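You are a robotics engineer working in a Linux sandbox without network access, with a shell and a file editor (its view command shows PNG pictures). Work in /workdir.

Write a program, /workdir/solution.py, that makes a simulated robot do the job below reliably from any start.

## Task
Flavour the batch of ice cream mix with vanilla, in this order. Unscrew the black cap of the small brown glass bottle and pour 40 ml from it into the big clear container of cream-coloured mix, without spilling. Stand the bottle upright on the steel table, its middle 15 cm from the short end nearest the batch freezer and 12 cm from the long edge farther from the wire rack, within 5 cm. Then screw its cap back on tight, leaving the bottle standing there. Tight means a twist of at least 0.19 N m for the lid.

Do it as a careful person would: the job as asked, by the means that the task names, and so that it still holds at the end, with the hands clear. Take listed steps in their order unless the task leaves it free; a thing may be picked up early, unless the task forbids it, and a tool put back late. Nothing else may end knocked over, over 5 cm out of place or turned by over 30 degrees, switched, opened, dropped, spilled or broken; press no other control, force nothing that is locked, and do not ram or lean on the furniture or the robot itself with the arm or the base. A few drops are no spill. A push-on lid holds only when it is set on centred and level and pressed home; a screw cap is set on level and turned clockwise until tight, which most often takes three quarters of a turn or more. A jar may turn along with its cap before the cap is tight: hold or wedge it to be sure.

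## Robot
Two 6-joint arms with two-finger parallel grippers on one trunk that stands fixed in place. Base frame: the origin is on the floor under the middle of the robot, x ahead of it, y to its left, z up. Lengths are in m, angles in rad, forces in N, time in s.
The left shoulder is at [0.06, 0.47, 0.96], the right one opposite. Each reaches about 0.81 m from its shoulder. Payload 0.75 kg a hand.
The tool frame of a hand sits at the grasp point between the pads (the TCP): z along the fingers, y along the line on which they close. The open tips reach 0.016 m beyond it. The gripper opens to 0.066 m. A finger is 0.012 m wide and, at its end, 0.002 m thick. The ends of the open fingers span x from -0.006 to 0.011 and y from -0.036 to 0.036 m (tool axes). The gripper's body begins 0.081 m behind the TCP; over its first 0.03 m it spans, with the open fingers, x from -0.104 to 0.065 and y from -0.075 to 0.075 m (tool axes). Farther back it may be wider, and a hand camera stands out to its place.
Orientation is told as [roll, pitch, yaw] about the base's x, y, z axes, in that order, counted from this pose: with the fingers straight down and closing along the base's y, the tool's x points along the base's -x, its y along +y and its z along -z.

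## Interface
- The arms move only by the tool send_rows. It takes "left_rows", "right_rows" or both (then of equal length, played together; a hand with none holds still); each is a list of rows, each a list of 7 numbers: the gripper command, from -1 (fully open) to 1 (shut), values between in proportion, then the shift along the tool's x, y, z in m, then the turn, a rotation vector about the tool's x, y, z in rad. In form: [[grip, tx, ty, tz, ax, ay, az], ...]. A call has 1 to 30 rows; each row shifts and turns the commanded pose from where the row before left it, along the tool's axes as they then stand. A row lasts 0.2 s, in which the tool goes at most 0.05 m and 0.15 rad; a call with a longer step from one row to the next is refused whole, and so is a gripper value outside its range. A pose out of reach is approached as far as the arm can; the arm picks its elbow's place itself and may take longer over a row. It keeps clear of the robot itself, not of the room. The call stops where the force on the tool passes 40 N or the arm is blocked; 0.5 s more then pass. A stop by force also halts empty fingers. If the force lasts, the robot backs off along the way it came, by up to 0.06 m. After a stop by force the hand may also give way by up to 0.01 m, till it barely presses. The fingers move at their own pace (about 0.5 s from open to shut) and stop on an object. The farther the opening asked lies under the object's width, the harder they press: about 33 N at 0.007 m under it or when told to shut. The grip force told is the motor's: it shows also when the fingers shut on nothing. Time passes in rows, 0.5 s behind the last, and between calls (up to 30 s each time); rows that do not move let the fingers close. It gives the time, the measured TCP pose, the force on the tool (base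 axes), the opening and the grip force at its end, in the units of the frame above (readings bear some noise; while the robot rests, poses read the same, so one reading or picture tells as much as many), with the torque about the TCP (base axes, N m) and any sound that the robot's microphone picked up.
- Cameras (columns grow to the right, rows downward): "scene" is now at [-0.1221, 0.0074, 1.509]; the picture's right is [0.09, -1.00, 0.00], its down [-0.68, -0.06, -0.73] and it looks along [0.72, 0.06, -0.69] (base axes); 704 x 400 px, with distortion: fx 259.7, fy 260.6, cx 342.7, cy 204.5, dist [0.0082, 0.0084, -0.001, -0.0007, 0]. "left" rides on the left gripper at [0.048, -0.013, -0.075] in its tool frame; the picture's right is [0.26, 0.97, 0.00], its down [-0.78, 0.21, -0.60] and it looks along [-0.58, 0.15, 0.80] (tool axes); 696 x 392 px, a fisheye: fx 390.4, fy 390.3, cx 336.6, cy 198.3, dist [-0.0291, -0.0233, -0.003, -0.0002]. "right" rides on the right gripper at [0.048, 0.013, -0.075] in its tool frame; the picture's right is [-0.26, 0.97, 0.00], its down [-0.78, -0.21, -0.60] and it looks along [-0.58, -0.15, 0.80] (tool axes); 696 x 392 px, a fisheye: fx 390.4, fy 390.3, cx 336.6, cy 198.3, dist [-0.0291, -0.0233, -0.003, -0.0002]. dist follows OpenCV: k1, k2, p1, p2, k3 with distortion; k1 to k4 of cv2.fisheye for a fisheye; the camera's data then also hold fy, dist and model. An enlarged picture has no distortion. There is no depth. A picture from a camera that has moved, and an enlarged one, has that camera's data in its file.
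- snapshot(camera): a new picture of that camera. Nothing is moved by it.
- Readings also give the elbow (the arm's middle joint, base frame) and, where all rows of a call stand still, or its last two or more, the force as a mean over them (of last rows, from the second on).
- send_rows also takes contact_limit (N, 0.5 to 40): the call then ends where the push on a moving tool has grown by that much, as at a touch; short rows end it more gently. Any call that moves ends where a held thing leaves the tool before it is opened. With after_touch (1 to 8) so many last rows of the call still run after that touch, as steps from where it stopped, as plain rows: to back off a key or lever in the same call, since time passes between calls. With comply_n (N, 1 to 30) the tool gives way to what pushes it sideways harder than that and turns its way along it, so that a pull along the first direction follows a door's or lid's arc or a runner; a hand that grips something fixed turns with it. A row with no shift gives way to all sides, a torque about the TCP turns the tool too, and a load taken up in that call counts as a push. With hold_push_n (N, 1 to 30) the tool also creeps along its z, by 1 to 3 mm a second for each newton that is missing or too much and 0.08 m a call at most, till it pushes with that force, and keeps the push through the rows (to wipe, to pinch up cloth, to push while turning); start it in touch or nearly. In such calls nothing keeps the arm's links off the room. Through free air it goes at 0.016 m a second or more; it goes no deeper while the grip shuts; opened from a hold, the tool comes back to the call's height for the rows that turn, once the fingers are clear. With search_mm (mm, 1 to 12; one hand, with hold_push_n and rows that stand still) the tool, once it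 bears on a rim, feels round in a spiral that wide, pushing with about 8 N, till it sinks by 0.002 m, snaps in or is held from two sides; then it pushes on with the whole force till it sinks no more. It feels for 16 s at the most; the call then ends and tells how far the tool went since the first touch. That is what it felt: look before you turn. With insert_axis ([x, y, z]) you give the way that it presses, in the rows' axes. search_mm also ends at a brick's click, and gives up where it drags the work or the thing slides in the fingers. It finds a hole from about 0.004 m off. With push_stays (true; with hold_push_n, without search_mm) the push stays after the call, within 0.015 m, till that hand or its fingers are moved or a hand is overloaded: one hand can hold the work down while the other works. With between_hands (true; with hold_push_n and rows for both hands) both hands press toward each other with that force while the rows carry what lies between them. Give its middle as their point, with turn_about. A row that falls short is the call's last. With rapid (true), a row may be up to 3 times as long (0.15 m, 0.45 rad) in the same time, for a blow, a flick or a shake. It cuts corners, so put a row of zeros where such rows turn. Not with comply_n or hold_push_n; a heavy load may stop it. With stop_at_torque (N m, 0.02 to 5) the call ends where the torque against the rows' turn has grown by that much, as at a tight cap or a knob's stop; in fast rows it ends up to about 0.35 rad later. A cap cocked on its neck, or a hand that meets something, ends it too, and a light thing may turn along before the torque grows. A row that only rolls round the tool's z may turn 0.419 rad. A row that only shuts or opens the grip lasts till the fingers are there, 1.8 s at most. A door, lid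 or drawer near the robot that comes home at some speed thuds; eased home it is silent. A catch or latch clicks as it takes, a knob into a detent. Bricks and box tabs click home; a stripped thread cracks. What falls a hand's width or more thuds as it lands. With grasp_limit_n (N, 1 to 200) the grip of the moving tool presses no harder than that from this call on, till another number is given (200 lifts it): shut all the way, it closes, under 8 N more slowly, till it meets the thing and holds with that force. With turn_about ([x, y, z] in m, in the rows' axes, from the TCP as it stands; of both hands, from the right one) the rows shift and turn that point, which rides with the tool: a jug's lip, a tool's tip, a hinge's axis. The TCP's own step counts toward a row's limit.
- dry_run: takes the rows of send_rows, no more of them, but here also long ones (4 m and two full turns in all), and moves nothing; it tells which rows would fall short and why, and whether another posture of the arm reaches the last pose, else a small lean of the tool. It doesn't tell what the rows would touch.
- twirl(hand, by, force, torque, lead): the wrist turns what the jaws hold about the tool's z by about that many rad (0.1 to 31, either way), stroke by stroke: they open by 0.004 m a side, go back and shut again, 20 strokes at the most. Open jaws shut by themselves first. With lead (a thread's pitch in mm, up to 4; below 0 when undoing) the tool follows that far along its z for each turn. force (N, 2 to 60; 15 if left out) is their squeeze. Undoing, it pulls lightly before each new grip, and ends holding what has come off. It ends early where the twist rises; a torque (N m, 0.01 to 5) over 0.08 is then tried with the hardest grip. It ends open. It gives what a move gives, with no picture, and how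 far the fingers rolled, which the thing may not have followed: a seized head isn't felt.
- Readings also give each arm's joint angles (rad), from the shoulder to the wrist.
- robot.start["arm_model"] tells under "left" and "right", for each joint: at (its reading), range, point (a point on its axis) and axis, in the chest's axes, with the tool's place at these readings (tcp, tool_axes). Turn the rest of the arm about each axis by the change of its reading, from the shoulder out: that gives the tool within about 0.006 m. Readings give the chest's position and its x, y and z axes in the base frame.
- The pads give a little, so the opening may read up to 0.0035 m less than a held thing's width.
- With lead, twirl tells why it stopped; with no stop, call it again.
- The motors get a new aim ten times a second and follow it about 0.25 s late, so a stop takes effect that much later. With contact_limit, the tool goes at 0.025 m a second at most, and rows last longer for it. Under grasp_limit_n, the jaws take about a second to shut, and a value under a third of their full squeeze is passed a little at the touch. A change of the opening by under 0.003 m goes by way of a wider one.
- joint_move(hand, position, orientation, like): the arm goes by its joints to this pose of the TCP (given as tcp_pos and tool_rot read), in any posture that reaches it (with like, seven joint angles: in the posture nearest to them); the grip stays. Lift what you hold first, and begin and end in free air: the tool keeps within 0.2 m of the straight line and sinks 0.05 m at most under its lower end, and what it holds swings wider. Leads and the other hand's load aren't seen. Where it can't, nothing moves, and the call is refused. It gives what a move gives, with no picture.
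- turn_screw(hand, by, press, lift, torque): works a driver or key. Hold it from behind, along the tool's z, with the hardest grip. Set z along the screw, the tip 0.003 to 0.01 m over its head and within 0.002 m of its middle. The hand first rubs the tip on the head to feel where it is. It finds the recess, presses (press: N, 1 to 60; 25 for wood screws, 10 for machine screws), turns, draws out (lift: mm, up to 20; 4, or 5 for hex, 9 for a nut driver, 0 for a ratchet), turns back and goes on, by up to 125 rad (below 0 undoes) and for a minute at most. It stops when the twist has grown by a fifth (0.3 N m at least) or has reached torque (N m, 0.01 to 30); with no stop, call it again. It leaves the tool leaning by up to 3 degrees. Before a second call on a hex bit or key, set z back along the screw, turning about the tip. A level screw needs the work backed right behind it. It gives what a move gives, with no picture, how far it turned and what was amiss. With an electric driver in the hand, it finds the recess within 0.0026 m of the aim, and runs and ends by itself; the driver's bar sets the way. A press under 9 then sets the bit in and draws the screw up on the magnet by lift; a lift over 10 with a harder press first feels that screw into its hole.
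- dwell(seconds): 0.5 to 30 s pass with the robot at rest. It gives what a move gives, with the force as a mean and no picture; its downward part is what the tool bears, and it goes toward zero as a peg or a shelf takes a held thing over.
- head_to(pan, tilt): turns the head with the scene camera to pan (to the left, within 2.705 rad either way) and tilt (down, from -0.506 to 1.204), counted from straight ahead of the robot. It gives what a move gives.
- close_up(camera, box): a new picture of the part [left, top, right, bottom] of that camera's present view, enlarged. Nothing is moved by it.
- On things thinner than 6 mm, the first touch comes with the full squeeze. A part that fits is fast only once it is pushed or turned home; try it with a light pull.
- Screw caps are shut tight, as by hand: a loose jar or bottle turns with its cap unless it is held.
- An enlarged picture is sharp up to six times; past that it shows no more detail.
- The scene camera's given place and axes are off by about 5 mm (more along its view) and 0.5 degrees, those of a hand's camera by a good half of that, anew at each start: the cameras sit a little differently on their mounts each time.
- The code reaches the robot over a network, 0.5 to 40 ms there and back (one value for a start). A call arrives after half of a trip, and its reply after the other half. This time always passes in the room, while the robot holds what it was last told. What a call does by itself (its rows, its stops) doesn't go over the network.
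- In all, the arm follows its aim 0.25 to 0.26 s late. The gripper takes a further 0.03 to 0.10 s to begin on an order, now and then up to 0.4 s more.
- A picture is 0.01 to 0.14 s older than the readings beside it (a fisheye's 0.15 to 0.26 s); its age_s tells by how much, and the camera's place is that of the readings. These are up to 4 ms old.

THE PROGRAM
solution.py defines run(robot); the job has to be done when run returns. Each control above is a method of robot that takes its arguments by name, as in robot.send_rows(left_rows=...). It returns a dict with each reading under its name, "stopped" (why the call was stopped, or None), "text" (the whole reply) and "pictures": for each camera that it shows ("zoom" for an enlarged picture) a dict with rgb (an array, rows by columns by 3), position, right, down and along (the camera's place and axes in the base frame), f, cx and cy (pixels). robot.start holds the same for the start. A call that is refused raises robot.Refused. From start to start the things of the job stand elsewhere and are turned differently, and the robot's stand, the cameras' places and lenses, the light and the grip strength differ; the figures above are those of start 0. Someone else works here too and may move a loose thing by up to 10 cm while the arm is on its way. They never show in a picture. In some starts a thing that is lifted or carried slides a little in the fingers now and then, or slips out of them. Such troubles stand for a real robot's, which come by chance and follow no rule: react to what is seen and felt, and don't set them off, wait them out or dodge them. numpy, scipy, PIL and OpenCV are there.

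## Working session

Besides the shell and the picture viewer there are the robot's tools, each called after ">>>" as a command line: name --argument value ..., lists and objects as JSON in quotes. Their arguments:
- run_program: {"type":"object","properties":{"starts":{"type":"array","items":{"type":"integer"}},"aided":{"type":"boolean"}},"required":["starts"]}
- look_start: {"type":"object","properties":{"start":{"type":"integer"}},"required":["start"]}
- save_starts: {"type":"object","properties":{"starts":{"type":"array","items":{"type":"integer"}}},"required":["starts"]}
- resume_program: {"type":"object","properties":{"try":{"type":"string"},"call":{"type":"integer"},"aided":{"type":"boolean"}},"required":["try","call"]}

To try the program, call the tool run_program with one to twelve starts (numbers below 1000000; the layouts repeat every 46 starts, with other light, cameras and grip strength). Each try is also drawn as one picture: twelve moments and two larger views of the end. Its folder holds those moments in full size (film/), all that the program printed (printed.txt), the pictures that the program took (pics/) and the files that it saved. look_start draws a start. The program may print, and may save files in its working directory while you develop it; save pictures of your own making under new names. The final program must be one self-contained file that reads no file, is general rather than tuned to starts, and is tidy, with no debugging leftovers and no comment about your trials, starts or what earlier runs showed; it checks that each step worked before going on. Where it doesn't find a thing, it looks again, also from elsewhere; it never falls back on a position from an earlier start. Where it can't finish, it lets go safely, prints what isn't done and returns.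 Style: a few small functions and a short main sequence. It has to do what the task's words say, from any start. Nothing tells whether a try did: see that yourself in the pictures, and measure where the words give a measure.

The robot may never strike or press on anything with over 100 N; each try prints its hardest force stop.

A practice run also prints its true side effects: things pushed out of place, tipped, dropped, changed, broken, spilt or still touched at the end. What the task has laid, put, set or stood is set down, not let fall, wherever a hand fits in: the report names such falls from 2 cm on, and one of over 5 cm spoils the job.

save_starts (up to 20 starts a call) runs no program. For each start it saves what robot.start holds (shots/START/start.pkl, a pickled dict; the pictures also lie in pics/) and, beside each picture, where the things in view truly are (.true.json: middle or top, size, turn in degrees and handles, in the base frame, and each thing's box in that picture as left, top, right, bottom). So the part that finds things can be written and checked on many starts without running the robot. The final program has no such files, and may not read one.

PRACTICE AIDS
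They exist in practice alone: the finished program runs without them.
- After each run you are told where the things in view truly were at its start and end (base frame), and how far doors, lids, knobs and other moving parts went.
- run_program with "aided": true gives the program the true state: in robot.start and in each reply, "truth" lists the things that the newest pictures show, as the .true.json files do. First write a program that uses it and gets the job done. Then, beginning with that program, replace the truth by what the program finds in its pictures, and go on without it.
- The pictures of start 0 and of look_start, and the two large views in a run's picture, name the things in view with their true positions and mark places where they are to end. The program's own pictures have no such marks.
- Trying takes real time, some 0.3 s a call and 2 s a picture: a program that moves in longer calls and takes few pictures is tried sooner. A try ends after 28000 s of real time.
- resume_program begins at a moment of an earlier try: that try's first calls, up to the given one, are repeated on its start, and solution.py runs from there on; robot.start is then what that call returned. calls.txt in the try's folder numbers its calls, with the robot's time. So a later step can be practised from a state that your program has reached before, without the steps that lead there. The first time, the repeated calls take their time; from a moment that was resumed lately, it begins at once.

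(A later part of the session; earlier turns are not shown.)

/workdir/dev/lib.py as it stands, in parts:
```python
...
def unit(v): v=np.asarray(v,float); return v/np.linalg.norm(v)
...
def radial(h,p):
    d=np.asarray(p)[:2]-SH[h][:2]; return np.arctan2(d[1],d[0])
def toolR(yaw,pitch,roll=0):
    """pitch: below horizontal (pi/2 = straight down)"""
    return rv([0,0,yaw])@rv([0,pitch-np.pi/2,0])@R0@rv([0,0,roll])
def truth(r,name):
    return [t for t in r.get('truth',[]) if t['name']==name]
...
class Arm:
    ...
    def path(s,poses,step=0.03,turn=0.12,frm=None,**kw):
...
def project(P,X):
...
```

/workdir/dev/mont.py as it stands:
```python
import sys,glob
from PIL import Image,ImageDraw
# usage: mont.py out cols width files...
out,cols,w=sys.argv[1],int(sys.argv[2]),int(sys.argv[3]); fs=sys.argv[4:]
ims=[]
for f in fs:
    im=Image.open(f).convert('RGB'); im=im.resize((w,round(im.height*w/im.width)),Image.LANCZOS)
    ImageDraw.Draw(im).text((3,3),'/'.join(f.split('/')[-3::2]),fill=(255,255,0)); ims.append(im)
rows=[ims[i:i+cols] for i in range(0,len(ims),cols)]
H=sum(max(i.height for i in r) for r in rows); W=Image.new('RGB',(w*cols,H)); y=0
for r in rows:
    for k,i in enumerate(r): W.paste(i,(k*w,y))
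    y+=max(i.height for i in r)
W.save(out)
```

>>> run_program --starts '[0]'

```text
start 0: the program crashed; ended at 0 s after 0 calls; force stops 0; side effects: none; picture: runs/010_start0/film.png
truly, at the start (base frame, m): vanilla extract bottle middle [0.321, 0.051, 0.957], turned -145.0 degrees; clear mix container middle [0.545, -0.095, 1.032], turned 95.0 degrees; big white pail middle [0.45, 0.421, 1.007], turned -20.0 degrees; tall white ice cream tub middle [0.45, 0.421, 1.027], turned -90.0 degrees; white tasting spoon middle [0.471, 0.661, 0.951], turned -50.0 degrees; soap pump middle [0.479, 0.2, 1.066], slid to -0.0 (shut 0.0, open 0.013); white tasting spoon middle [0.48, 0.678, 0.946], turned -58.0 degrees; caramel-stained tasting spoon middle [0.491, 0.686, 0.943], turned -66.0 degrees; tub of tasting spoons middle [0.49, 0.688, 0.946], turned -90.0 degrees; lilac hand soap middle [0.475, 0.203, 0.965], turned 2.0 degrees; lid middle [0.321, 0.051, 1.021], turned -145.0 degrees; lid middle [0.745, 0.528, 1.183], turned -80.0 degrees
truly, at the end (base frame, m): vanilla extract bottle middle [0.321, 0.051, 0.957], turned -145.0 degrees; clear mix container middle [0.545, -0.095, 1.032], turned 95.0 degrees; big white pail middle [0.45, 0.421, 1.007], turned -20.0 degrees; tall white ice cream tub middle [0.45, 0.421, 1.027], turned -90.0 degrees; white tasting spoon middle [0.471, 0.661, 0.951], turned -50.0 degrees; soap pump middle [0.479, 0.2, 1.066], slid to -0.0 (shut 0.0, open 0.013); white tasting spoon middle [0.48, 0.678, 0.946], turned -58.0 degrees; caramel-stained tasting spoon middle [0.491, 0.686, 0.943], turned -66.0 degrees; tub of tasting spoons middle [0.49, 0.688, 0.946], turned -90.0 degrees; lilac hand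 soap middle [0.475, 0.203, 0.965], turned 2.0 degrees; lid middle [0.321, 0.051, 1.021], turned -145.0 degrees; lid middle [0.745, 0.528, 1.183], turned -80.0 degrees
truly, parts that move: soap pump slides from 0 (shut) to 13 (open) mm: -0 at the start, -0 to -0 on the way, -0 at the end
Traceback (most recent call last):
  File "solution.py", line 4, in run
    b=np.array(truth(robot.start,'vanilla extract bottle')[0]['centre']); b[2]=TZ
               ~~~~~~~~~~~~~~~~~~~~~~~~~~~~~~~~~~~~~~~~~~~^^^
IndexError: list index out of range
```

>>> run_program --starts '[0]' --aided true

```text
start 0: the program ran to its end; ended at 20 s after 27 calls; force stops 0; side effects: none; picture: runs/011_start0/film.png
truly, at the start (base frame, m): vanilla extract bottle middle [0.321, 0.051, 0.957], turned -145.0 degrees; clear mix container middle [0.545, -0.095, 1.032], turned 95.0 degrees; big white pail middle [0.45, 0.421, 1.007], turned -20.0 degrees; tall white ice cream tub middle [0.45, 0.421, 1.027], turned -90.0 degrees; white tasting spoon middle [0.471, 0.661, 0.951], turned -50.0 degrees; soap pump middle [0.479, 0.2, 1.066], slid to -0.0 (shut 0.0, open 0.013); white tasting spoon middle [0.48, 0.678, 0.946], turned -58.0 degrees; caramel-stained tasting spoon middle [0.491, 0.686, 0.943], turned -66.0 degrees; tub of tasting spoons middle [0.49, 0.688, 0.946], turned -90.0 degrees; lilac hand soap middle [0.475, 0.203, 0.965], turned 2.0 degrees; lid middle [0.321, 0.051, 1.021], turned -145.0 degrees; lid middle [0.745, 0.528, 1.183], turned -80.0 degrees
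truly, at the end (base frame, m): vanilla extract bottle middle [0.321, 0.051, 0.957], turned -145.0 degrees; clear mix container middle [0.545, -0.095, 1.032], turned 95.0 degrees; lid middle [0.321, 0.051, 1.021], turned -145.0 degrees; soap pump middle [0.479, 0.2, 1.066], slid to -0.0 (shut 0.0, open 0.013); lilac hand soap middle [0.475, 0.203, 0.965], turned 2.0 degrees; big white pail middle [0.45, 0.421, 1.007], turned -20.0 degrees; tall white ice cream tub middle [0.45, 0.421, 1.027], turned -90.0 degrees
truly, parts that move: soap pump slides from 0 (shut) to 13 (open) mm: -0 at the start, -0 to -0 on the way, -0 at the end
J right t 3.4 at [0.2687, -0.0573, 1.0385] err mm [1.4, -1.0, -1.5] deg [-0.5, 0.2, -0.3] q [1.103, -0.099, 0.0, 2.325, 0.005, -0.436, -0.007] F [1.0, 0.0, 8.3] w 0.0659
[np.float64(78.5), np.float64(2.4), np.float64(0.7)] right t 5.5 at [0.2669, -0.0565, 0.9594] err mm [-0.4, -0.2, -0.6] deg [-0.0, -0.0, -0.1] q [1.108, 0.134, 0.0, 2.414, 0.005, -0.766, -0.005] F [1.4, 2.3, 8.5] w 0.0659
[np.float64(60.3), np.float64(3.6), np.float64(2.7), np.float64(3.1), np.float64(0.7)] right t 9.2 at [0.2942, -0.0021, 0.9604] err mm [0.1, 0.5, 0.4] deg [0.1, 0.3, -0.1] q [1.108, 0.269, 0.0, 2.183, 0.005, -0.67, 0.0] F [4.6, 6.9, -8.3] w 0.0659
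left t 10.5 at [0.2529, 0.4495, 1.2155] err mm [2.9, -0.5, -4.5] deg [0.2, 1.1, -0.0] q [0.11, -0.393, 0.0, 1.419, -0.003, 2.131, 0.112] F [0.3, 1.7, -8.9] w 0.0659
J left t 12.2 at [0.2504, 0.2022, 1.1956] err mm [0.4, 2.2, -4.4] deg [0.7, 0.6, 0.4] q [0.953, 0.017, 0.0, 1.082, 0.0, 2.059, -0.056] F [-8.0, 11.9, -13.3] w 0.0659
J left t 13.6 at [0.3217, 0.0519, 1.0837] err mm [0.7, 0.9, -6.3] deg [0.9, 0.6, -0.1] q [1.011, 0.593, 0.0, 0.607, 0.0, 1.96, -0.005] F [-13.3, 22.9, -15.3] w 0.0659
[np.float64(6.4), np.float64(1.2), np.float64(2.5), np.float64(1.2), np.float64(1.8), np.float64(1.2)] left t 17.7 at [0.3212, 0.0499, 1.0904] err mm [0.2, -1.1, 0.4] deg [-0.5, 0.0, -0.2] q [1.012, 0.585, 0.0, 0.599, 0.005, 1.951, -0.003] F [16.2, -26.3, 13.3] w 0.0659
[np.float64(30.4), np.float64(1.2), np.float64(0.9)] left t 19.4 at [0.3213, 0.0516, 1.0606] err mm [0.3, 0.6, 0.6] deg [-0.2, -0.2, 0.2] q [1.012, 0.52, 0.0, 0.817, -0.002, 1.801, 0.002] F [16.2, -24.6, 10.6] w 0.0659
```

```bash
cd /workdir; D=$(./last); python3 dev/mont.py pics/a.png 2 696 $(ls ${D}pics/*.png | grep -v /000_)
```

```text
(no output)
```

View /workdir/pics/a.png

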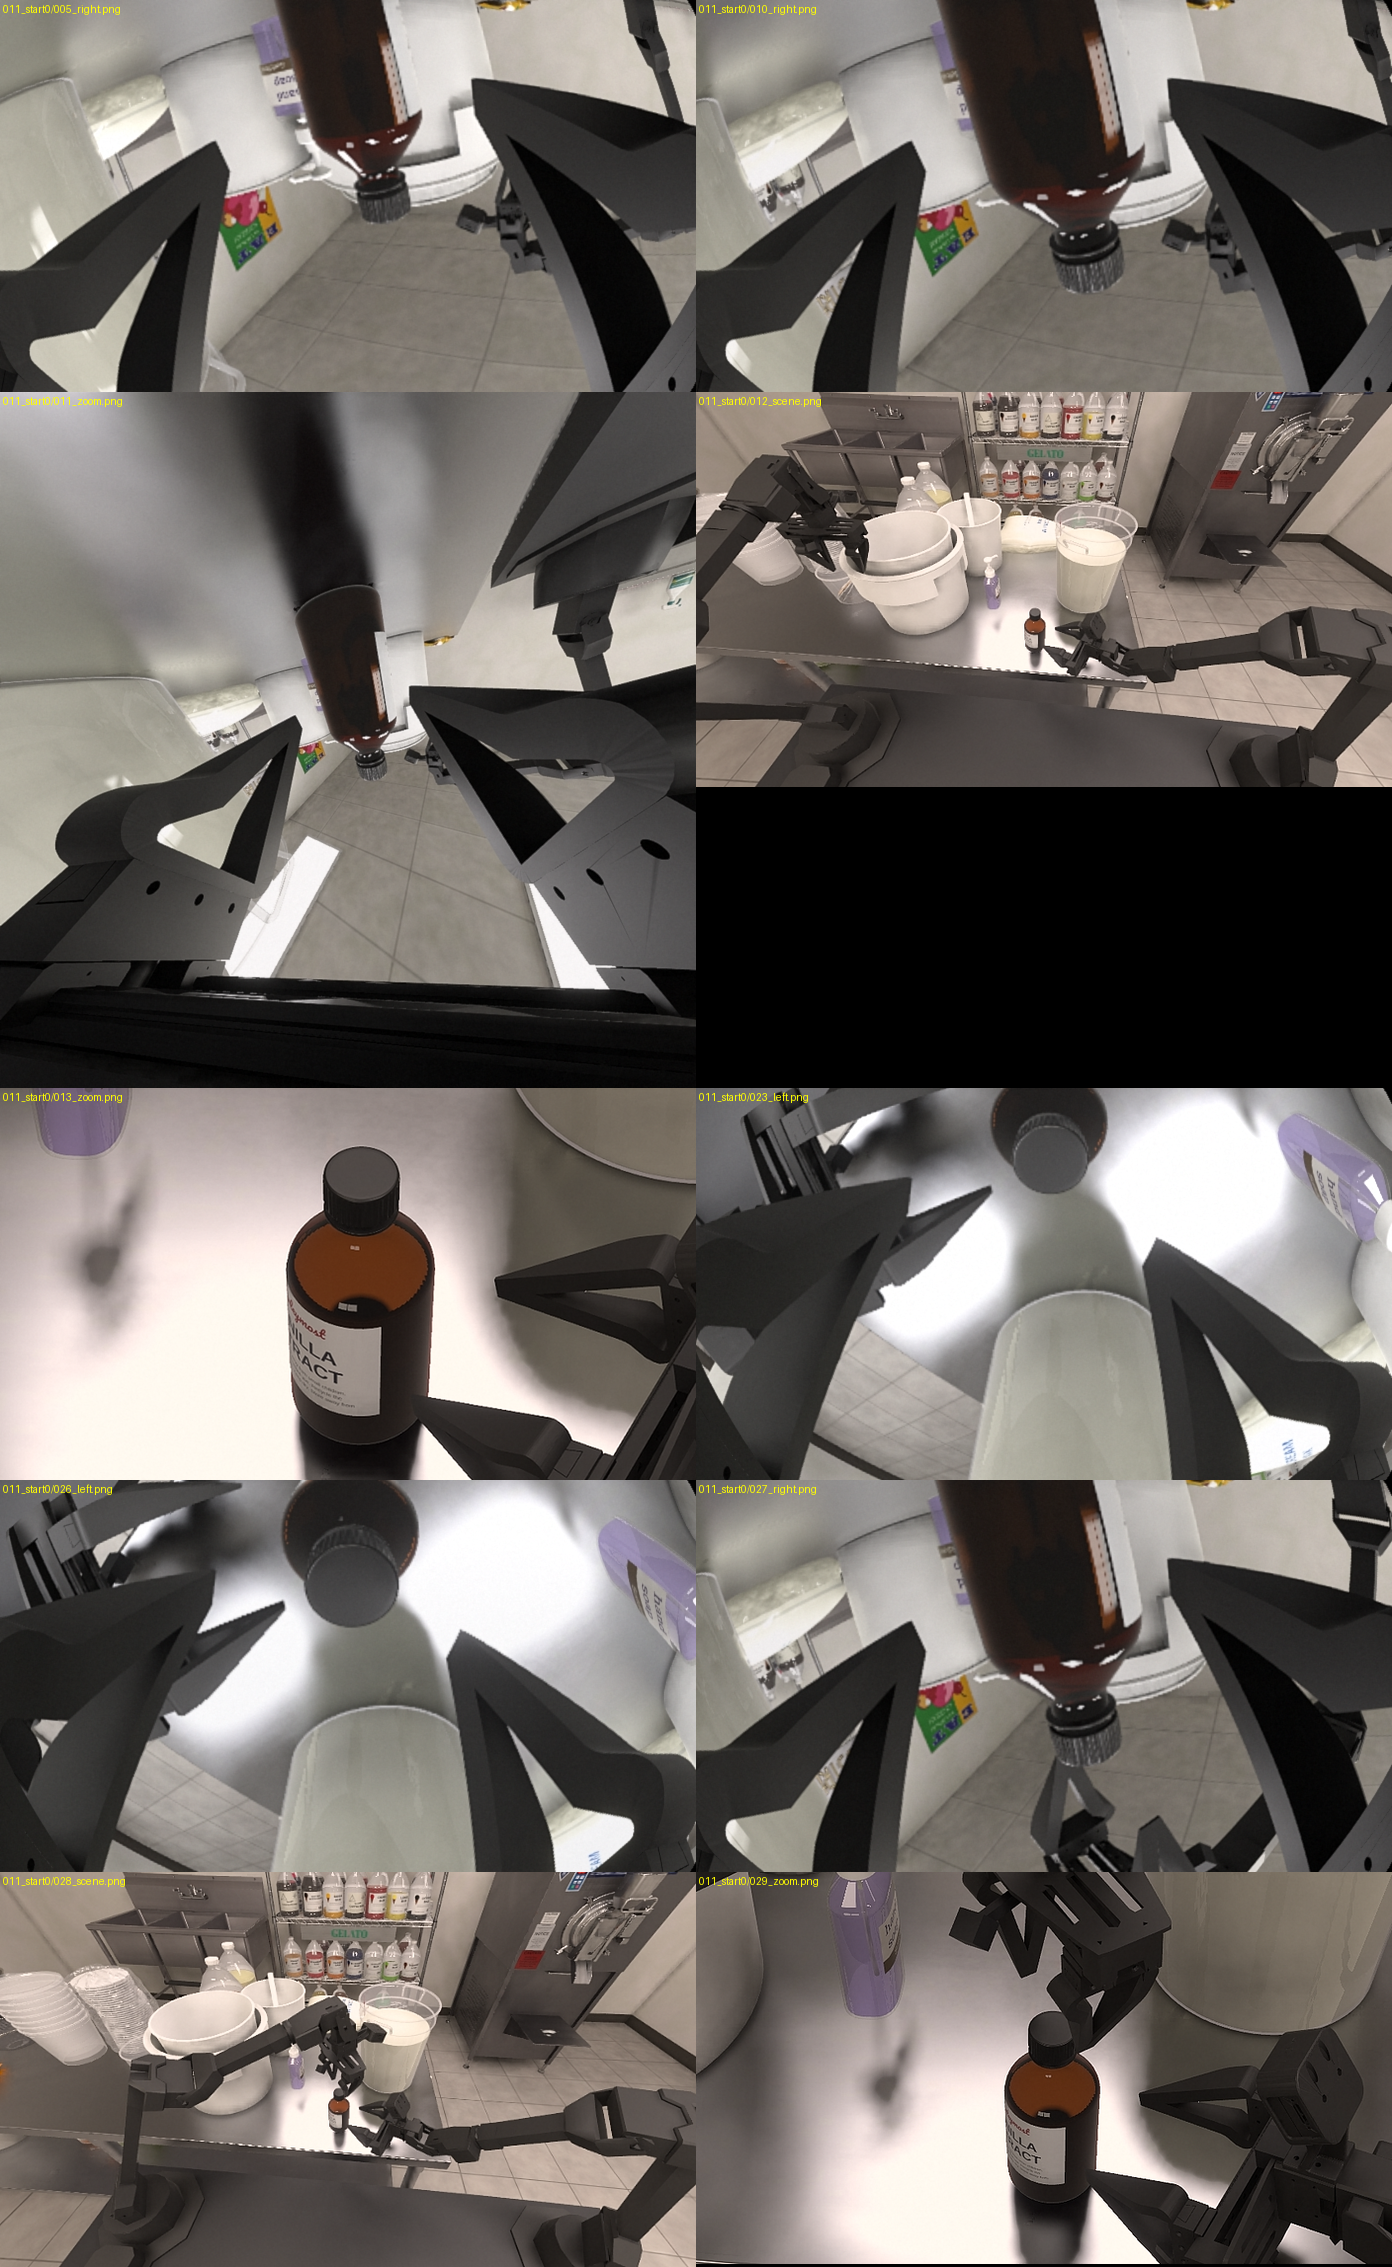

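```bash
cd /workdir; cat > dev/vis.py <<'E'
import numpy as np, cv2, json
from scipy import ndimage as ndi
from scipy.optimize import least_squares
from lib import *
def load(f):
    P={k:(np.array(v) if isinstance(v,list) else v) for k,v in json.load(open(f[:-4]+'.json')).items()}
    P['rgb']=cv2.imread(f)[:,:,::-1].copy(); return P
def frame(axis):
    z=unit(axis); x=unit(np.cross([0.3,0.9,0.1] if abs(z[1])<.8 else [1,0,0],z)); return np.c_[x,np.cross(z,x),z]
def densify(profile,ds=0.002,da=0.02):
    """(r, z, normal angle) samples along a lathe profile, fanned at convex corners"""
    P=np.array(profile,float); out=[]; prev=None
    for a,b in zip(P[:-1],P[1:]):
        ang=np.arctan2(-(b-a)[0],(b-a)[1])
        if prev is not None and ang>prev+1e-6:
            out+=[(*a,t) for t in np.arange(prev,ang,da)]
        n=max(1,int(np.linalg.norm(b-a)/ds))
        out+=[(*(a+(b-a)*(i+.5)/n),ang) for i in range(n)]; prev=ang
    return np.array(out)
def outline(profile,C):
    """points and normals (own frame) of a lathe shape's silhouette seen from C"""
    S=densify(profile); r,z,a=S.T; nr,nz=np.cos(a),np.sin(a)
    c=(nr*r+nz*(z-C[2]))/(np.maximum(nr,1e-6)*np.hypot(C[0],C[1])+1e-12); ok=np.abs(c)<1
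    r,z,nr,nz,c=[np.tile(v[ok],2) for v in (r,z,nr,nz,c)]
    phi=np.arctan2(C[1],C[0])+np.arccos(c)*np.repeat([1,-1],ok.sum())
    X=np.c_[r*np.cos(phi),r*np.sin(phi),z]; N=np.c_[nr*np.cos(phi),nr*np.sin(phi),nz]
    P=np.array(profile); d=X-C; d/=np.linalg.norm(d,axis=1)[:,None]
    Q=(X+N*0.0004)[:,None]+d[:,None]*np.linspace(-.12,.12,121)[None,:,None]
    inside=np.hypot(Q[...,0],Q[...,1])<np.interp(Q[...,2],P[:,1]+1e-9*np.arange(len(P)),P[:,0],left=-1,right=-1)
    keep=~inside.any(1)
    return X[keep],N[keep]
def draw(P,pts,out,scale=1,col=(0,255,0),img=None):
    im=cv2.resize(P['rgb'][:,:,::-1].copy(),None,fx=scale,fy=scale,interpolation=cv2.INTER_CUBIC) if img is None else img
    for u,v in pts:
        if abs(u)<5000 and abs(v)<5000: cv2.circle(im,(int(round((u+.5)*scale-.5)),int(round((v+.5)*scale-.5))),1,col,-1)
    if out: cv2.imwrite(out,im)
    return im
BOTTLE=[(0,0),(.027,0),(.0295,.003),(.0295,.095),(.027,.102),(.02,.110),(.0125,.115),(.0125,.123),(.0145,.123),(.0145,.138),(0,.138)]
E
cat > t1.py <<'E'
import sys; sys.path.insert(0,'dev')
from vis import *
b=np.array([.321,.051,.89]); ims=[]
for f in ['005_right','010_right','013_zoom','026_left']:
    P=load(f'runs/011_start0/pics/{f}.png')
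    X,N=outline(BOTTLE,P['position']-b)
    im=draw(P,project(P,X+b),None)
    if 'model' in P:
        Rc=np.c_[P['right'],P['down'],P['along']]
    ims.append(im[:392,:696])
cv2.imwrite('pics/a.png',np.vstack([np.hstack(ims[:2]),np.hstack(ims[2:])]))
E
python3 t1.py
```

```text
(no output)
```

View /workdir/pics/a.png

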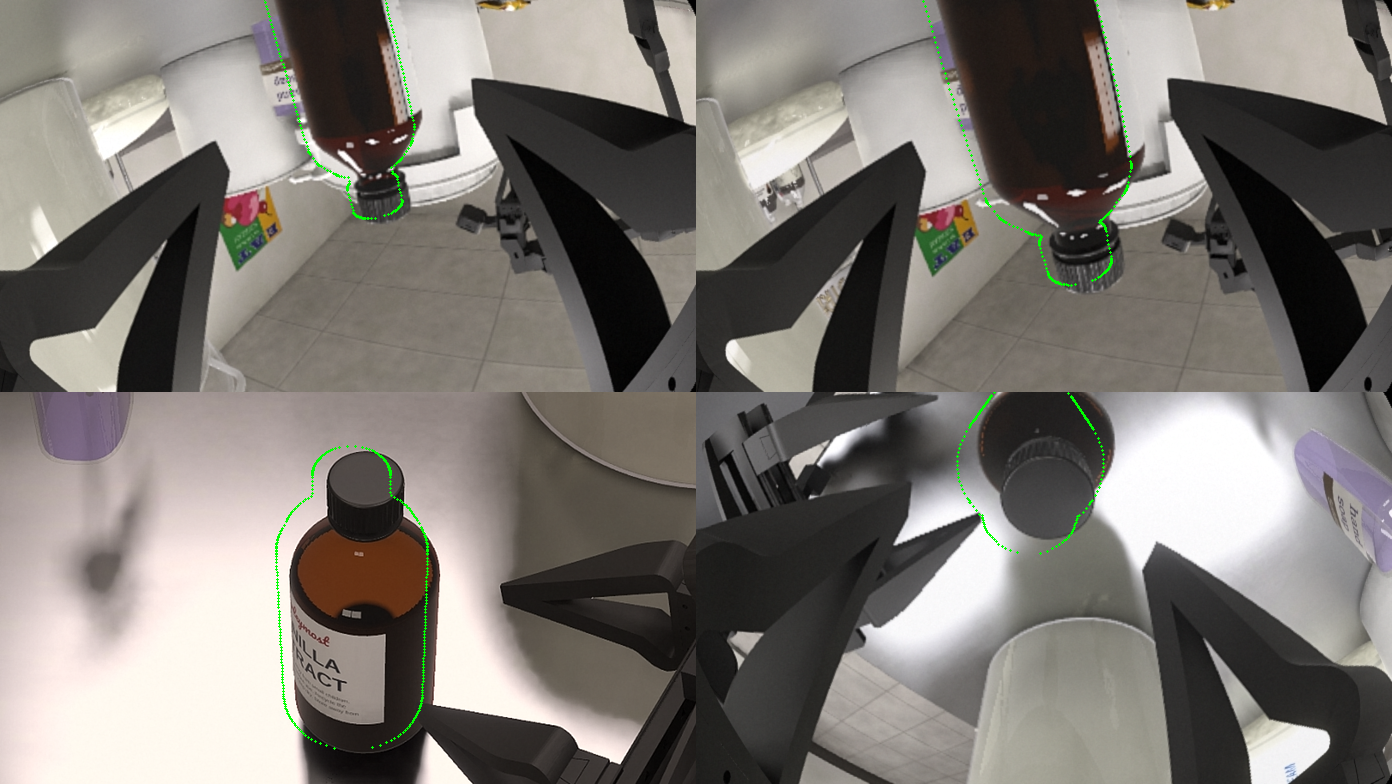

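```bash
cd /workdir; cat >> dev/vis.py <<'E'
def rays(P,uv):
    uv=np.asarray(uv,float)
    a=(uv[...,0]-P['cx'])/P['f']; b=(uv[...,1]-P['cy'])/P.get('fy',P['f'])
    if P.get('model')=='fisheye':
        rd=np.hypot(a,b)+1e-12; th=rd.copy(); k=P['dist']
        for _ in range(12): th=rd/(1+k[0]*th**2+k[1]*th**4+k[2]*th**6+k[3]*th**8)
        a,b=a*np.tan(th)/rd,b*np.tan(th)/rd
    elif 'dist' in P:
        a,b=np.moveaxis(cv2.undistortPoints(np.stack([a,b],-1).reshape(-1,1,2),np.eye(3),np.array(P['dist'],float)).reshape(uv.shape),-1,0)
    d=P['along']+a[...,None]*P['right']+b[...,None]*P['down']
    return d/np.linalg.norm(d,axis=-1,keepdims=True)
def tones(P,sigma=0.9):
    return cv2.GaussianBlur(np.log(P['rgb'].astype(np.float32)+22),(0,0),sigma)
def sample(img,uv):
    return cv2.remap(img,uv[...,0].astype(np.float32),uv[...,1].astype(np.float32),cv2.INTER_LINEAR,borderMode=cv2.BORDER_REPLICATE)
def contour(P,profile,pos,axis,spacing=3):
    F=frame(axis); X,N=outline(profile,F.T@(P['position']-pos))
    X=X@F.T+pos; N=N@F.T; uv=project(P,X)
    n=project(P,X+N*1e-4)-uv; n/=np.linalg.norm(n,axis=1)[:,None]
    h,w=P['rgb'].shape[:2]
    ok=(uv>3).all(1)&(uv<[w-4,h-4]).all(1)
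    i=np.flatnonzero(ok); i=i[np.unique(np.floor(uv[i]/spacing),axis=0,return_index=True)[1]]
    return X[i],uv[i],n[i]
def motions(P,X,uv,pivot,axis):
    F=frame(axis); D=[np.broadcast_to(e,X.shape) for e in np.eye(3)]+[np.cross(F[:,k],X-pivot) for k in (0,1)]
    return np.stack([(project(P,X+d*1e-5)-uv)/1e-5 for d in D],-1)
def edge_strength(T,uv,n,offs):
    """signed step (outside brighter is positive) and colour step across the normal at each offset"""
    t=np.c_[-n[:,1],n[:,0]]
    pts=uv[:,None]+n[:,None]*offs[None,:,None]
    d=sum(sample(T,pts+t[:,None]*k+n[:,None])-sample(T,pts+t[:,None]*k-n[:,None]) for k in (-1.5,0,1.5))/3
    return np.linalg.norm(d,axis=-1)*np.where(d.sum(-1)>0,1,.5)/1.73
def coarse(P,T,profile,pos,axis,reach,depth,tilts=(0,)):
    view=unit(pos+axis*profile[-1][1]/2-P['position']); V=frame(view); px=P['f']/np.linalg.norm(pos+axis*profile[-1][1]/2-P['position'])
    st=max(2.5/px,reach/16); g=np.arange(-reach,reach+1e-9,st)
    G=cv2.GaussianBlur(T.mean(2),(0,0),st*px*.45); gx=cv2.Sobel(G,cv2.CV_32F,1,0)/8; gy=cv2.Sobel(G,cv2.CV_32F,0,1)/8
    m=np.hypot(gx,gy); k=1/(m+0.03); gx,gy=gx*k,gy*k
    D=np.array(np.meshgrid(g,g)).reshape(2,-1).T@V[:,:2].T
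    best=(-9,pos,axis); mid=profile[-1][1]/2
    for dz in depth:
        for t in tilts:
            ax=rv(view*t)@axis; p=pos+view*dz+(axis-ax)*mid
            X,uv,n=contour(P,profile,p,ax,5)
            if len(X)<10: continue
            q=project(P,X[None]+D[:,None]); a,b=sample(gx,q),sample(gy,q)
            inside=(q>0).all(-1)&(q<P['rgb'].shape[1::-1]).all(-1)
            al=a*n[:,0]+b*n[:,1]; ac=np.abs(a*n[:,1]-b*n[:,0])
            s=np.where(inside,np.clip(np.maximum(al,-.5*al)-ac,0,1),0.15).mean(1); i=s.argmax()
            if s[i]>best[0]: best=(s[i],p+D[i],ax)
    return best
def refine(P,T,profile,pos,axis,sig_pos=0.02,sig_tilt=0.06,axis0=None,sig_z=None):
    pos0=pos.copy(); axis0=axis if axis0 is None else axis0; mid=profile[-1][1]/2
    for w in (7,5,4,3,2.5,2,2):
        X,uv,n=contour(P,profile,pos,axis)
        if len(X)<10: return pos,axis,0
        offs=np.arange(-w,w+.01,.25); E=edge_strength(T,uv,n,offs)
        peak=np.zeros_like(E); peak[:,1:-1]=(E[:,1:-1]>=E[:,:-2])&(E[:,1:-1]>=E[:,2:])
        i=(peak*E/(E+.1)*np.exp(-.5*(offs/w)**2)).argmax(1); e=(E*peak)[np.arange(len(i)),i]; r=offs[i]
        wt=e**2/(e**2+.06**2); F=frame(axis); pivot=pos+axis*mid
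        J=np.einsum('ij,ijk->ik',n,motions(P,X,uv,pivot,axis))
        pr=1/np.array([sig_pos,sig_pos,sig_z or sig_pos,sig_tilt,sig_tilt])**2*3
        x0=np.r_[pos0-pos,np.cross(axis,axis0)@F[:,:2]]; x=np.zeros(5)
        for _ in range(8):
            k=wt/(1+((r-J@x)/(w/4))**2)**2
            x=np.linalg.solve(J.T@(J*k[:,None])+np.diag(pr),J.T@(k*r)+pr*x0)
        axis=rv(F[:,:2]@x[3:])@axis; pos=pivot+x[:3]-axis*mid
    return pos,axis,float(np.mean((np.abs(r-J@x)<1.2)&(e>.04)))
def fit(P,profile,pos,axis=UP,reach=0.015,depth=(-.012,-.006,0,.006,.012),tilts=(-.06,0,.06),**kw):
    T=tones(P); s,p,a=coarse(P,T,profile,np.asarray(pos,float),axis,reach,depth,tilts)
    return refine(P,T,profile,p,a,axis0=axis,**kw)
def hand_zoom(robot,cam,P,X,half):
    u,v=project(P,X); h=half*P['f']/np.linalg.norm(X-P['position'])
    return robot.close_up(camera=cam,box=[float(max(0,u-h)),float(max(0,v-h)),float(min(695,u+h)),float(min(391,v+h))])['pictures']['zoom']
E
cat > t1.py <<'E'
import sys,time; sys.path.insert(0,'dev')
from vis import *
b=np.array([.321,.051,.89]); ims=[]
BOTTLE=[(0,0),(.027,0),(.0295,.003),(.0295,.092),(.027,.099),(.0125,.113),(.0125,.123),(.0145,.123),(.0145,.138),(0,.138)]
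for f in ['005_right','010_right','013_zoom','026_left']:
    P=load(f'runs/011_start0/pics/{f}.png'); t=time.time()
    p,a,q=fit(P,BOTTLE,b); print(f,f3((p+a*.07-b-UP*.07)*1000,1),f3(np.degrees(a[:2]),1),q,time.time()-t)
    im=draw(P,contour(P,BOTTLE,p,a)[1],None)
    ims.append(im[:392,:696])
cv2.imwrite('pics/a.png',np.vstack([np.hstack(ims[:2]),np.hstack(ims[2:])]))
E
python3 t1.py
cat > solution.py <<'E'
import sys; sys.path.insert(0,'/workdir/dev')
from vis import *
def run(robot):
    b=np.array(truth(robot.start,'vanilla extract bottle')[0]['centre']); b[2]=TZ
    R=Arm(robot,'right'); L=Arm(robot,'left')
    yaw=radial('right',b); u=np.array([np.cos(yaw),np.sin(yaw),0])
    G=toolR(yaw,np.radians(36)); g=b+UP*0.075
    R.jgo(g-u*0.11+UP*0.08,G)
    R.to(g-u*0.11,G)
    P=robot.snapshot(camera='right')['pictures']['right']
    hand_zoom(robot,'right',P,b+UP*.07,.08)
    R.to(g-u*0.11+UP*.04,G)
    P=robot.snapshot(camera='right')['pictures']['right']
    hand_zoom(robot,'right',P,b+UP*.11,.04)
E
```

```text
005_right [-5.8, -0.3, -3.8] [0.2, -0.6] 0.5328467153284672 0.21173095703125
010_right [4.6, 10.9, 0.3] [0.1, -1.1] 0.6493506493506493 0.3533329963684082
013_zoom [-1.1, -5.0, -8.2] [0.9, -0.2] 0.7264957264957265 0.290081262588501
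026_left [1.5, 8.0, -11.0] [-0.9, 0.5] 0.7142857142857143 0.21114492416381836
```

>>> run_program --starts '[0]' --aided true

```text
start 0: the program ran to its end; ended at 6 s after 8 calls; force stops 0; side effects: none; picture: runs/012_start0/film.png
truly, at the start (base frame, m): vanilla extract bottle middle [0.321, 0.051, 0.957], turned -145.0 degrees; clear mix container middle [0.545, -0.095, 1.032], turned 95.0 degrees; big white pail middle [0.45, 0.421, 1.007], turned -20.0 degrees; tall white ice cream tub middle [0.45, 0.421, 1.027], turned -90.0 degrees; white tasting spoon middle [0.471, 0.661, 0.951], turned -50.0 degrees; soap pump middle [0.479, 0.2, 1.066], slid to -0.0 (shut 0.0, open 0.013); white tasting spoon middle [0.48, 0.678, 0.946], turned -58.0 degrees; caramel-stained tasting spoon middle [0.491, 0.686, 0.943], turned -66.0 degrees; tub of tasting spoons middle [0.49, 0.688, 0.946], turned -90.0 degrees; lilac hand soap middle [0.475, 0.203, 0.965], turned 2.0 degrees; lid middle [0.321, 0.051, 1.021], turned -145.0 degrees; lid middle [0.745, 0.528, 1.183], turned -80.0 degrees
truly, at the end (base frame, m): vanilla extract bottle middle [0.321, 0.051, 0.957], turned -145.0 degrees; clear mix container middle [0.545, -0.095, 1.032], turned 95.0 degrees; lid middle [0.321, 0.051, 1.021], turned -145.0 degrees; big white pail middle [0.45, 0.421, 1.007], turned -20.0 degrees; tall white ice cream tub middle [0.45, 0.421, 1.027], turned -90.0 degrees; lilac hand soap middle [0.475, 0.203, 0.965], turned 2.0 degrees; soap pump middle [0.479, 0.2, 1.066], slid to -0.0 (shut 0.0, open 0.013); white tasting spoon middle [0.471, 0.661, 0.951], turned -50.0 degrees; white tasting spoon middle [0.48, 0.678, 0.946], turned -58.0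 degrees; caramel-stained tasting spoon middle [0.491, 0.686, 0.943], turned -66.0 degrees; tub of tasting spoons middle [0.49, 0.688, 0.946], turned -90.0 degrees; lid middle [0.745, 0.528, 1.183], turned -80.0 degrees
truly, parts that move: soap pump slides from 0 (shut) to 13 (open) mm: -0 at the start, -0 to -0 on the way, -0 at the end
J right t 2.5 at [0.273, -0.0491, 1.0437] err mm [1.3, -1.8, -1.3] deg [-0.4, 0.3, -0.1] q [1.101, -0.101, 0.0, 2.018, 0.012, 0.291, -0.014] F [1.6, -0.9, 7.4] w 0.0659
[np.float64(78.7), np.float64(0.9)] right t 3.9 at [0.2714, -0.0468, 0.9657] err mm [-0.3, 0.5, 0.7] deg [-0.4, -0.0, 0.1] q [1.108, 0.028, 0.0, 2.162, -0.035, 0.014, 0.031] F [1.4, 0.1, 7.9] w 0.0659
[np.float64(39.3), np.float64(6.3), np.float64(0.9)] right t 5.9 at [0.2712, -0.0468, 1.0055] err mm [-0.5, 0.5, 0.5] deg [-0.0, 0.1, 0.0] q [1.108, -0.045, 0.0, 2.098, -0.005, 0.15, 0.005] F [0.4, 1.4, -9.3] w 0.0659
```

```bash
cd /workdir; D=$(./last); python3 dev/mont.py pics/b.png 2 696 $(ls ${D}pics/*zoom.png)
```

```text
(no output)
```

View /workdir/pics/b.png

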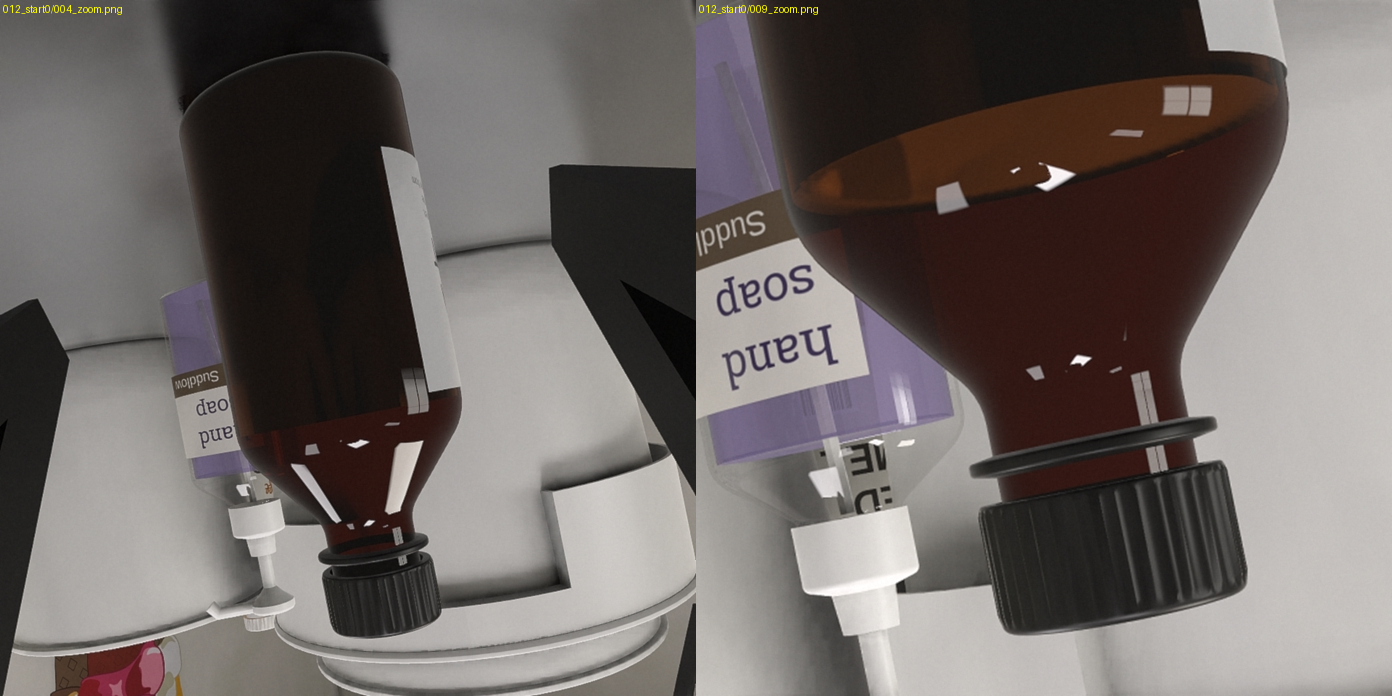

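```bash
cd /workdir; cat > t1.py <<'E'
import sys,time; sys.path.insert(0,'dev')
from vis import *
b=np.array([.321,.051,.89]); ims=[]
BOTTLE=[(0,0),(.028,0),(.0295,.002),(.0295,.088),(.0285,.093),(.0255,.098),(.0135,.112),(.0115,.116),(.0115,.1185),(.0143,.119),(.0143,.1205),(.0115,.121),(.0115,.123),(.0145,.123),(.0145,.137),(.0135,.138),(0,.138)]
for f in ['004_zoom','009_zoom']:
    P=load(f'runs/012_start0/pics/{f}.png'); t=time.time()
    p,a,q=fit(P,BOTTLE,b); print(f,f3((p+a*.07-b-UP*.07)*1000,1),f3(np.degrees(a[:2]),1),q,time.time()-t)
    # rectify to the plane through the axis facing the camera
    d=P['position']-p; d-=a*(d@a); s=unit(np.cross(a,d))
    k=8000; xs=np.arange(-.04,.04,1/k); zs=np.arange(.145,-.01,-1/k)
    X=p+xs[None,:,None]*s+zs[:,None,None]*a
    im=sample(P['rgb'],project(P,X))[:,:,::-1].copy(); im=(255*(im/255.)**.6).astype(np.uint8)
    Xo,_,_=contour(P,BOTTLE,p,a,2); dd=Xo-P['position']; n=unit(d); Y=P['position']+dd*(((p-P['position'])@n)/(dd@n))[:,None]-p
    for x,z in zip(Y@s,Y@a): im[min(len(zs)-1,max(0,int((.145-z)*k))),min(len(xs)-1,int((x+.04)*k))]=(0,255,0)
    for z in np.arange(0,.145,.005):
        y=int((.145-z)*k); cv2.line(im,(0,y),(20,y),(0,0,255)); cv2.putText(im,'%d'%round(z*1000),(22,y+4),0,.4,(0,0,255))
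    print('cam h',(P['position']-p)@a,np.linalg.norm(d))
    ims.append(im)
cv2.imwrite('pics/a.png',np.hstack(ims))
E
python3 t1.py
```

```text
004_zoom [-0.8, 3.7, -2.2] [0.1, -0.9] 0.5308641975308642 0.5264506340026855
cam h 0.08559864217448326 0.20211923411570135
009_zoom [-5.5, -0.7, -1.5] [0.4, 1.2] 0.4380165289256198 0.3368570804595947
cam h 0.11810145729845667 0.19761957409421413
```

View /workdir/pics/a.png

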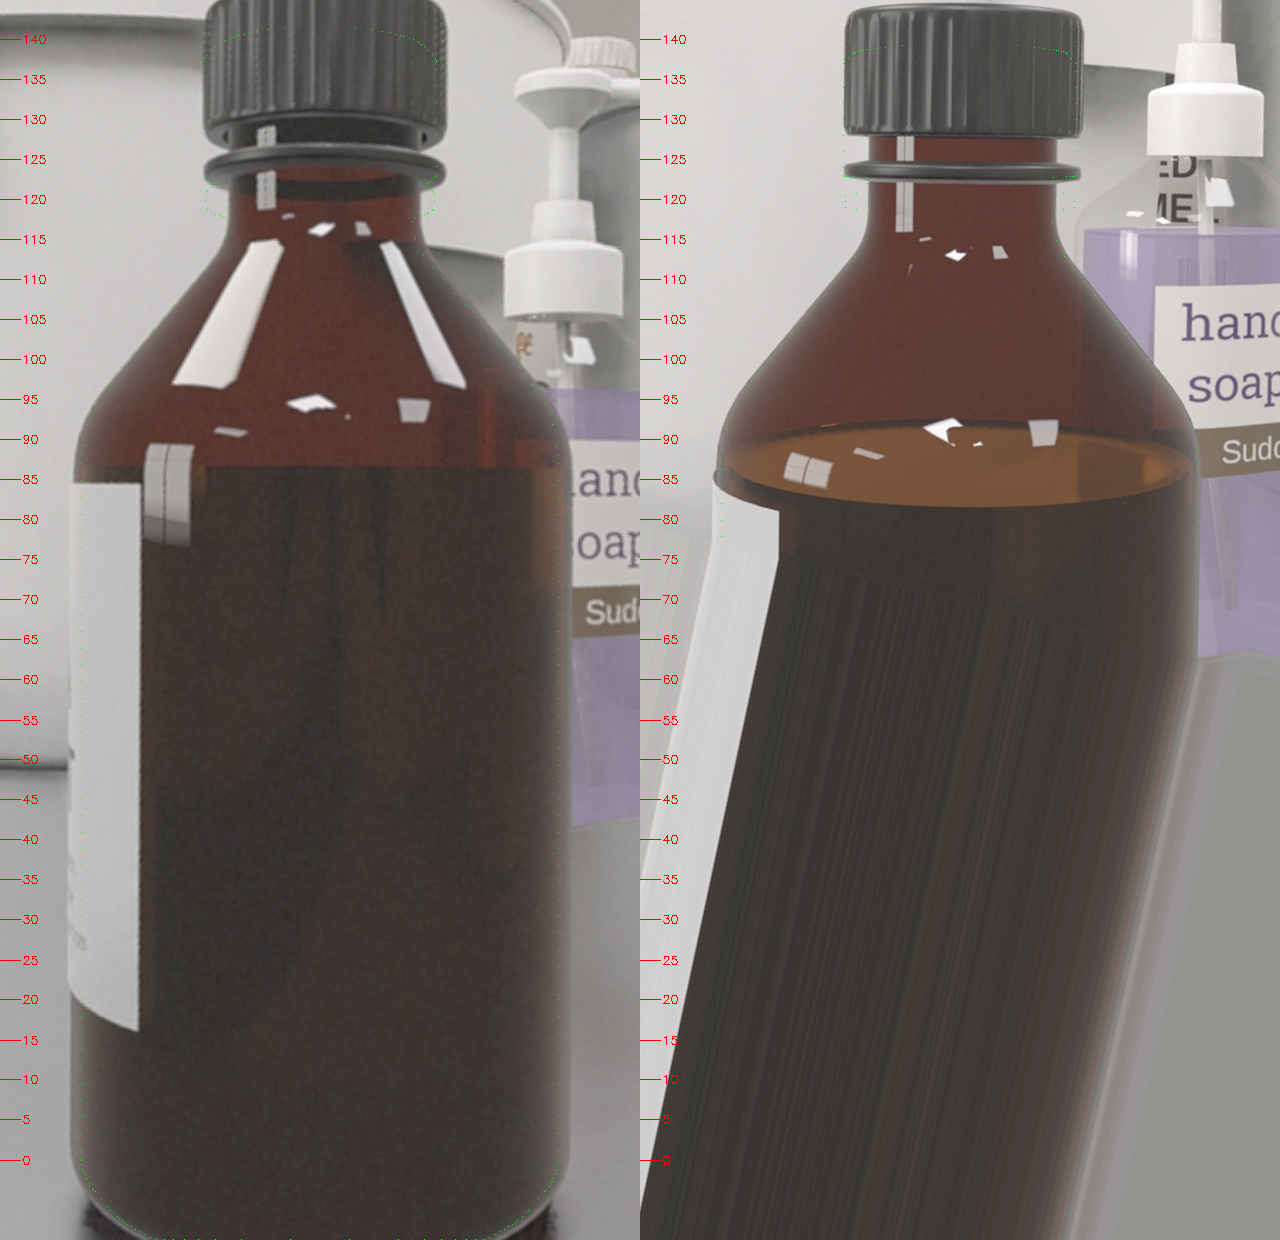

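```bash
cd /workdir; cat > t1.py <<'E'
import sys,time; sys.path.insert(0,'dev')
from vis import *
b=np.array([.321,.051,.89]); ims=[]
BOTTLE=[(0,0),(.027,0),(.0287,.001),(.0295,.003),(.0295,.083),(.0290,.0868),(.0275,.0912),(.0245,.0955),(.0140,.1065),(.0122,.1095),(.0114,.113),(.0114,.1173),(.0146,.1176),(.0146,.1192),(.0114,.1195),(.0114,.123),(.0146,.123),(.0146,.137),(.0137,.138),(0,.138)]
for f in ['012_start0/pics/004_zoom','012_start0/pics/009_zoom','011_start0/pics/013_zoom']:
    P=load(f'runs/{f}.png'); t=time.time()
    p,a,q=fit(P,BOTTLE,b,depth=np.arange(-.016,.017,.004)); print(f,f3((p+a*.07-b-UP*.07)*1000,1),f3(np.degrees(a[:2]),1),q,time.time()-t)
    for k in range(2): p,a,q=refine(P,tones(P),BOTTLE,p,a)
    X,uv,n=contour(P,BOTTLE,p,a,2); offs=np.arange(-6,6,.1); E=edge_strength(tones(P),uv,n,offs); r=offs[E.argmax(1)]
    z=(X-p)@a*1000; sc=np.linalg.norm(project(P,X+frame(unit(X.mean(0)-P['position']))[:,0]*.001)-uv,axis=1)
    print(q,[(int(z0),round(float(np.median((r/sc)[(z>=z0)&(z<z0+w)])),2)) for z0,w in [(0,3),(3,20),(23,30),(53,27),(80,5),(85,3),(88,3),(91,3),(94,3),(97,3),(100,3),(103,3),(106,3),(109,3),(112,4),(117,3),(123,6),(129,7),(136,3)] if ((z>=z0)&(z<z0+w)).sum()>1])
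    ims.append(cv2.resize(draw(P,uv[::2],None)[:696,:696],None,fx=.7,fy=.7,interpolation=cv2.INTER_AREA)); ims[-1]=cv2.copyMakeBorder(ims[-1],0,487-ims[-1].shape[0],0,0,0)
cv2.imwrite('pics/a.png',np.hstack(ims))
E
python3 t1.py
```

```text
012_start0/pics/004_zoom [-4.2, -2.8, 1.0] [0.9, -0.0] 0.6923076923076923 0.9130527973175049
0.6833976833976834 [(0, -0.01), (3, -0.0), (23, 0.03), (53, -0.0), (80, 0.2), (85, 0.08), (88, -0.12), (91, -0.43), (94, -0.62), (97, -0.35), (100, -0.06), (103, 0.08), (106, 0.05), (109, 0.08), (112, 0.11), (117, -0.39), (123, -0.49), (129, 0.08), (136, 0.05)]
012_start0/pics/009_zoom [-6.1, -0.6, 3.5] [0.4, -0.4] 0.626984126984127 0.5629317760467529
0.609375 [(53, 0.54), (80, 0.18), (85, 0.06), (88, -0.1), (91, -0.33), (94, -0.54), (97, -0.29), (100, 0.04), (103, 0.38), (106, 0.3), (109, 0.09), (112, 0.22), (117, -0.13), (123, -0.03), (129, 0.01), (136, -0.02)]
011_start0/pics/013_zoom [2.2, -4.9, -4.2] [0.2, -0.2] 0.8945147679324894 0.4765453338623047
0.8828451882845189 [(0, -0.04), (3, 0.04), (23, 0.29), (53, 0.16), (80, 0.16), (85, 0.04), (88, 0.04), (91, -0.16), (94, -0.16), (117, -0.08), (123, -0.02), (129, 0.08), (136, 0.04)]
```

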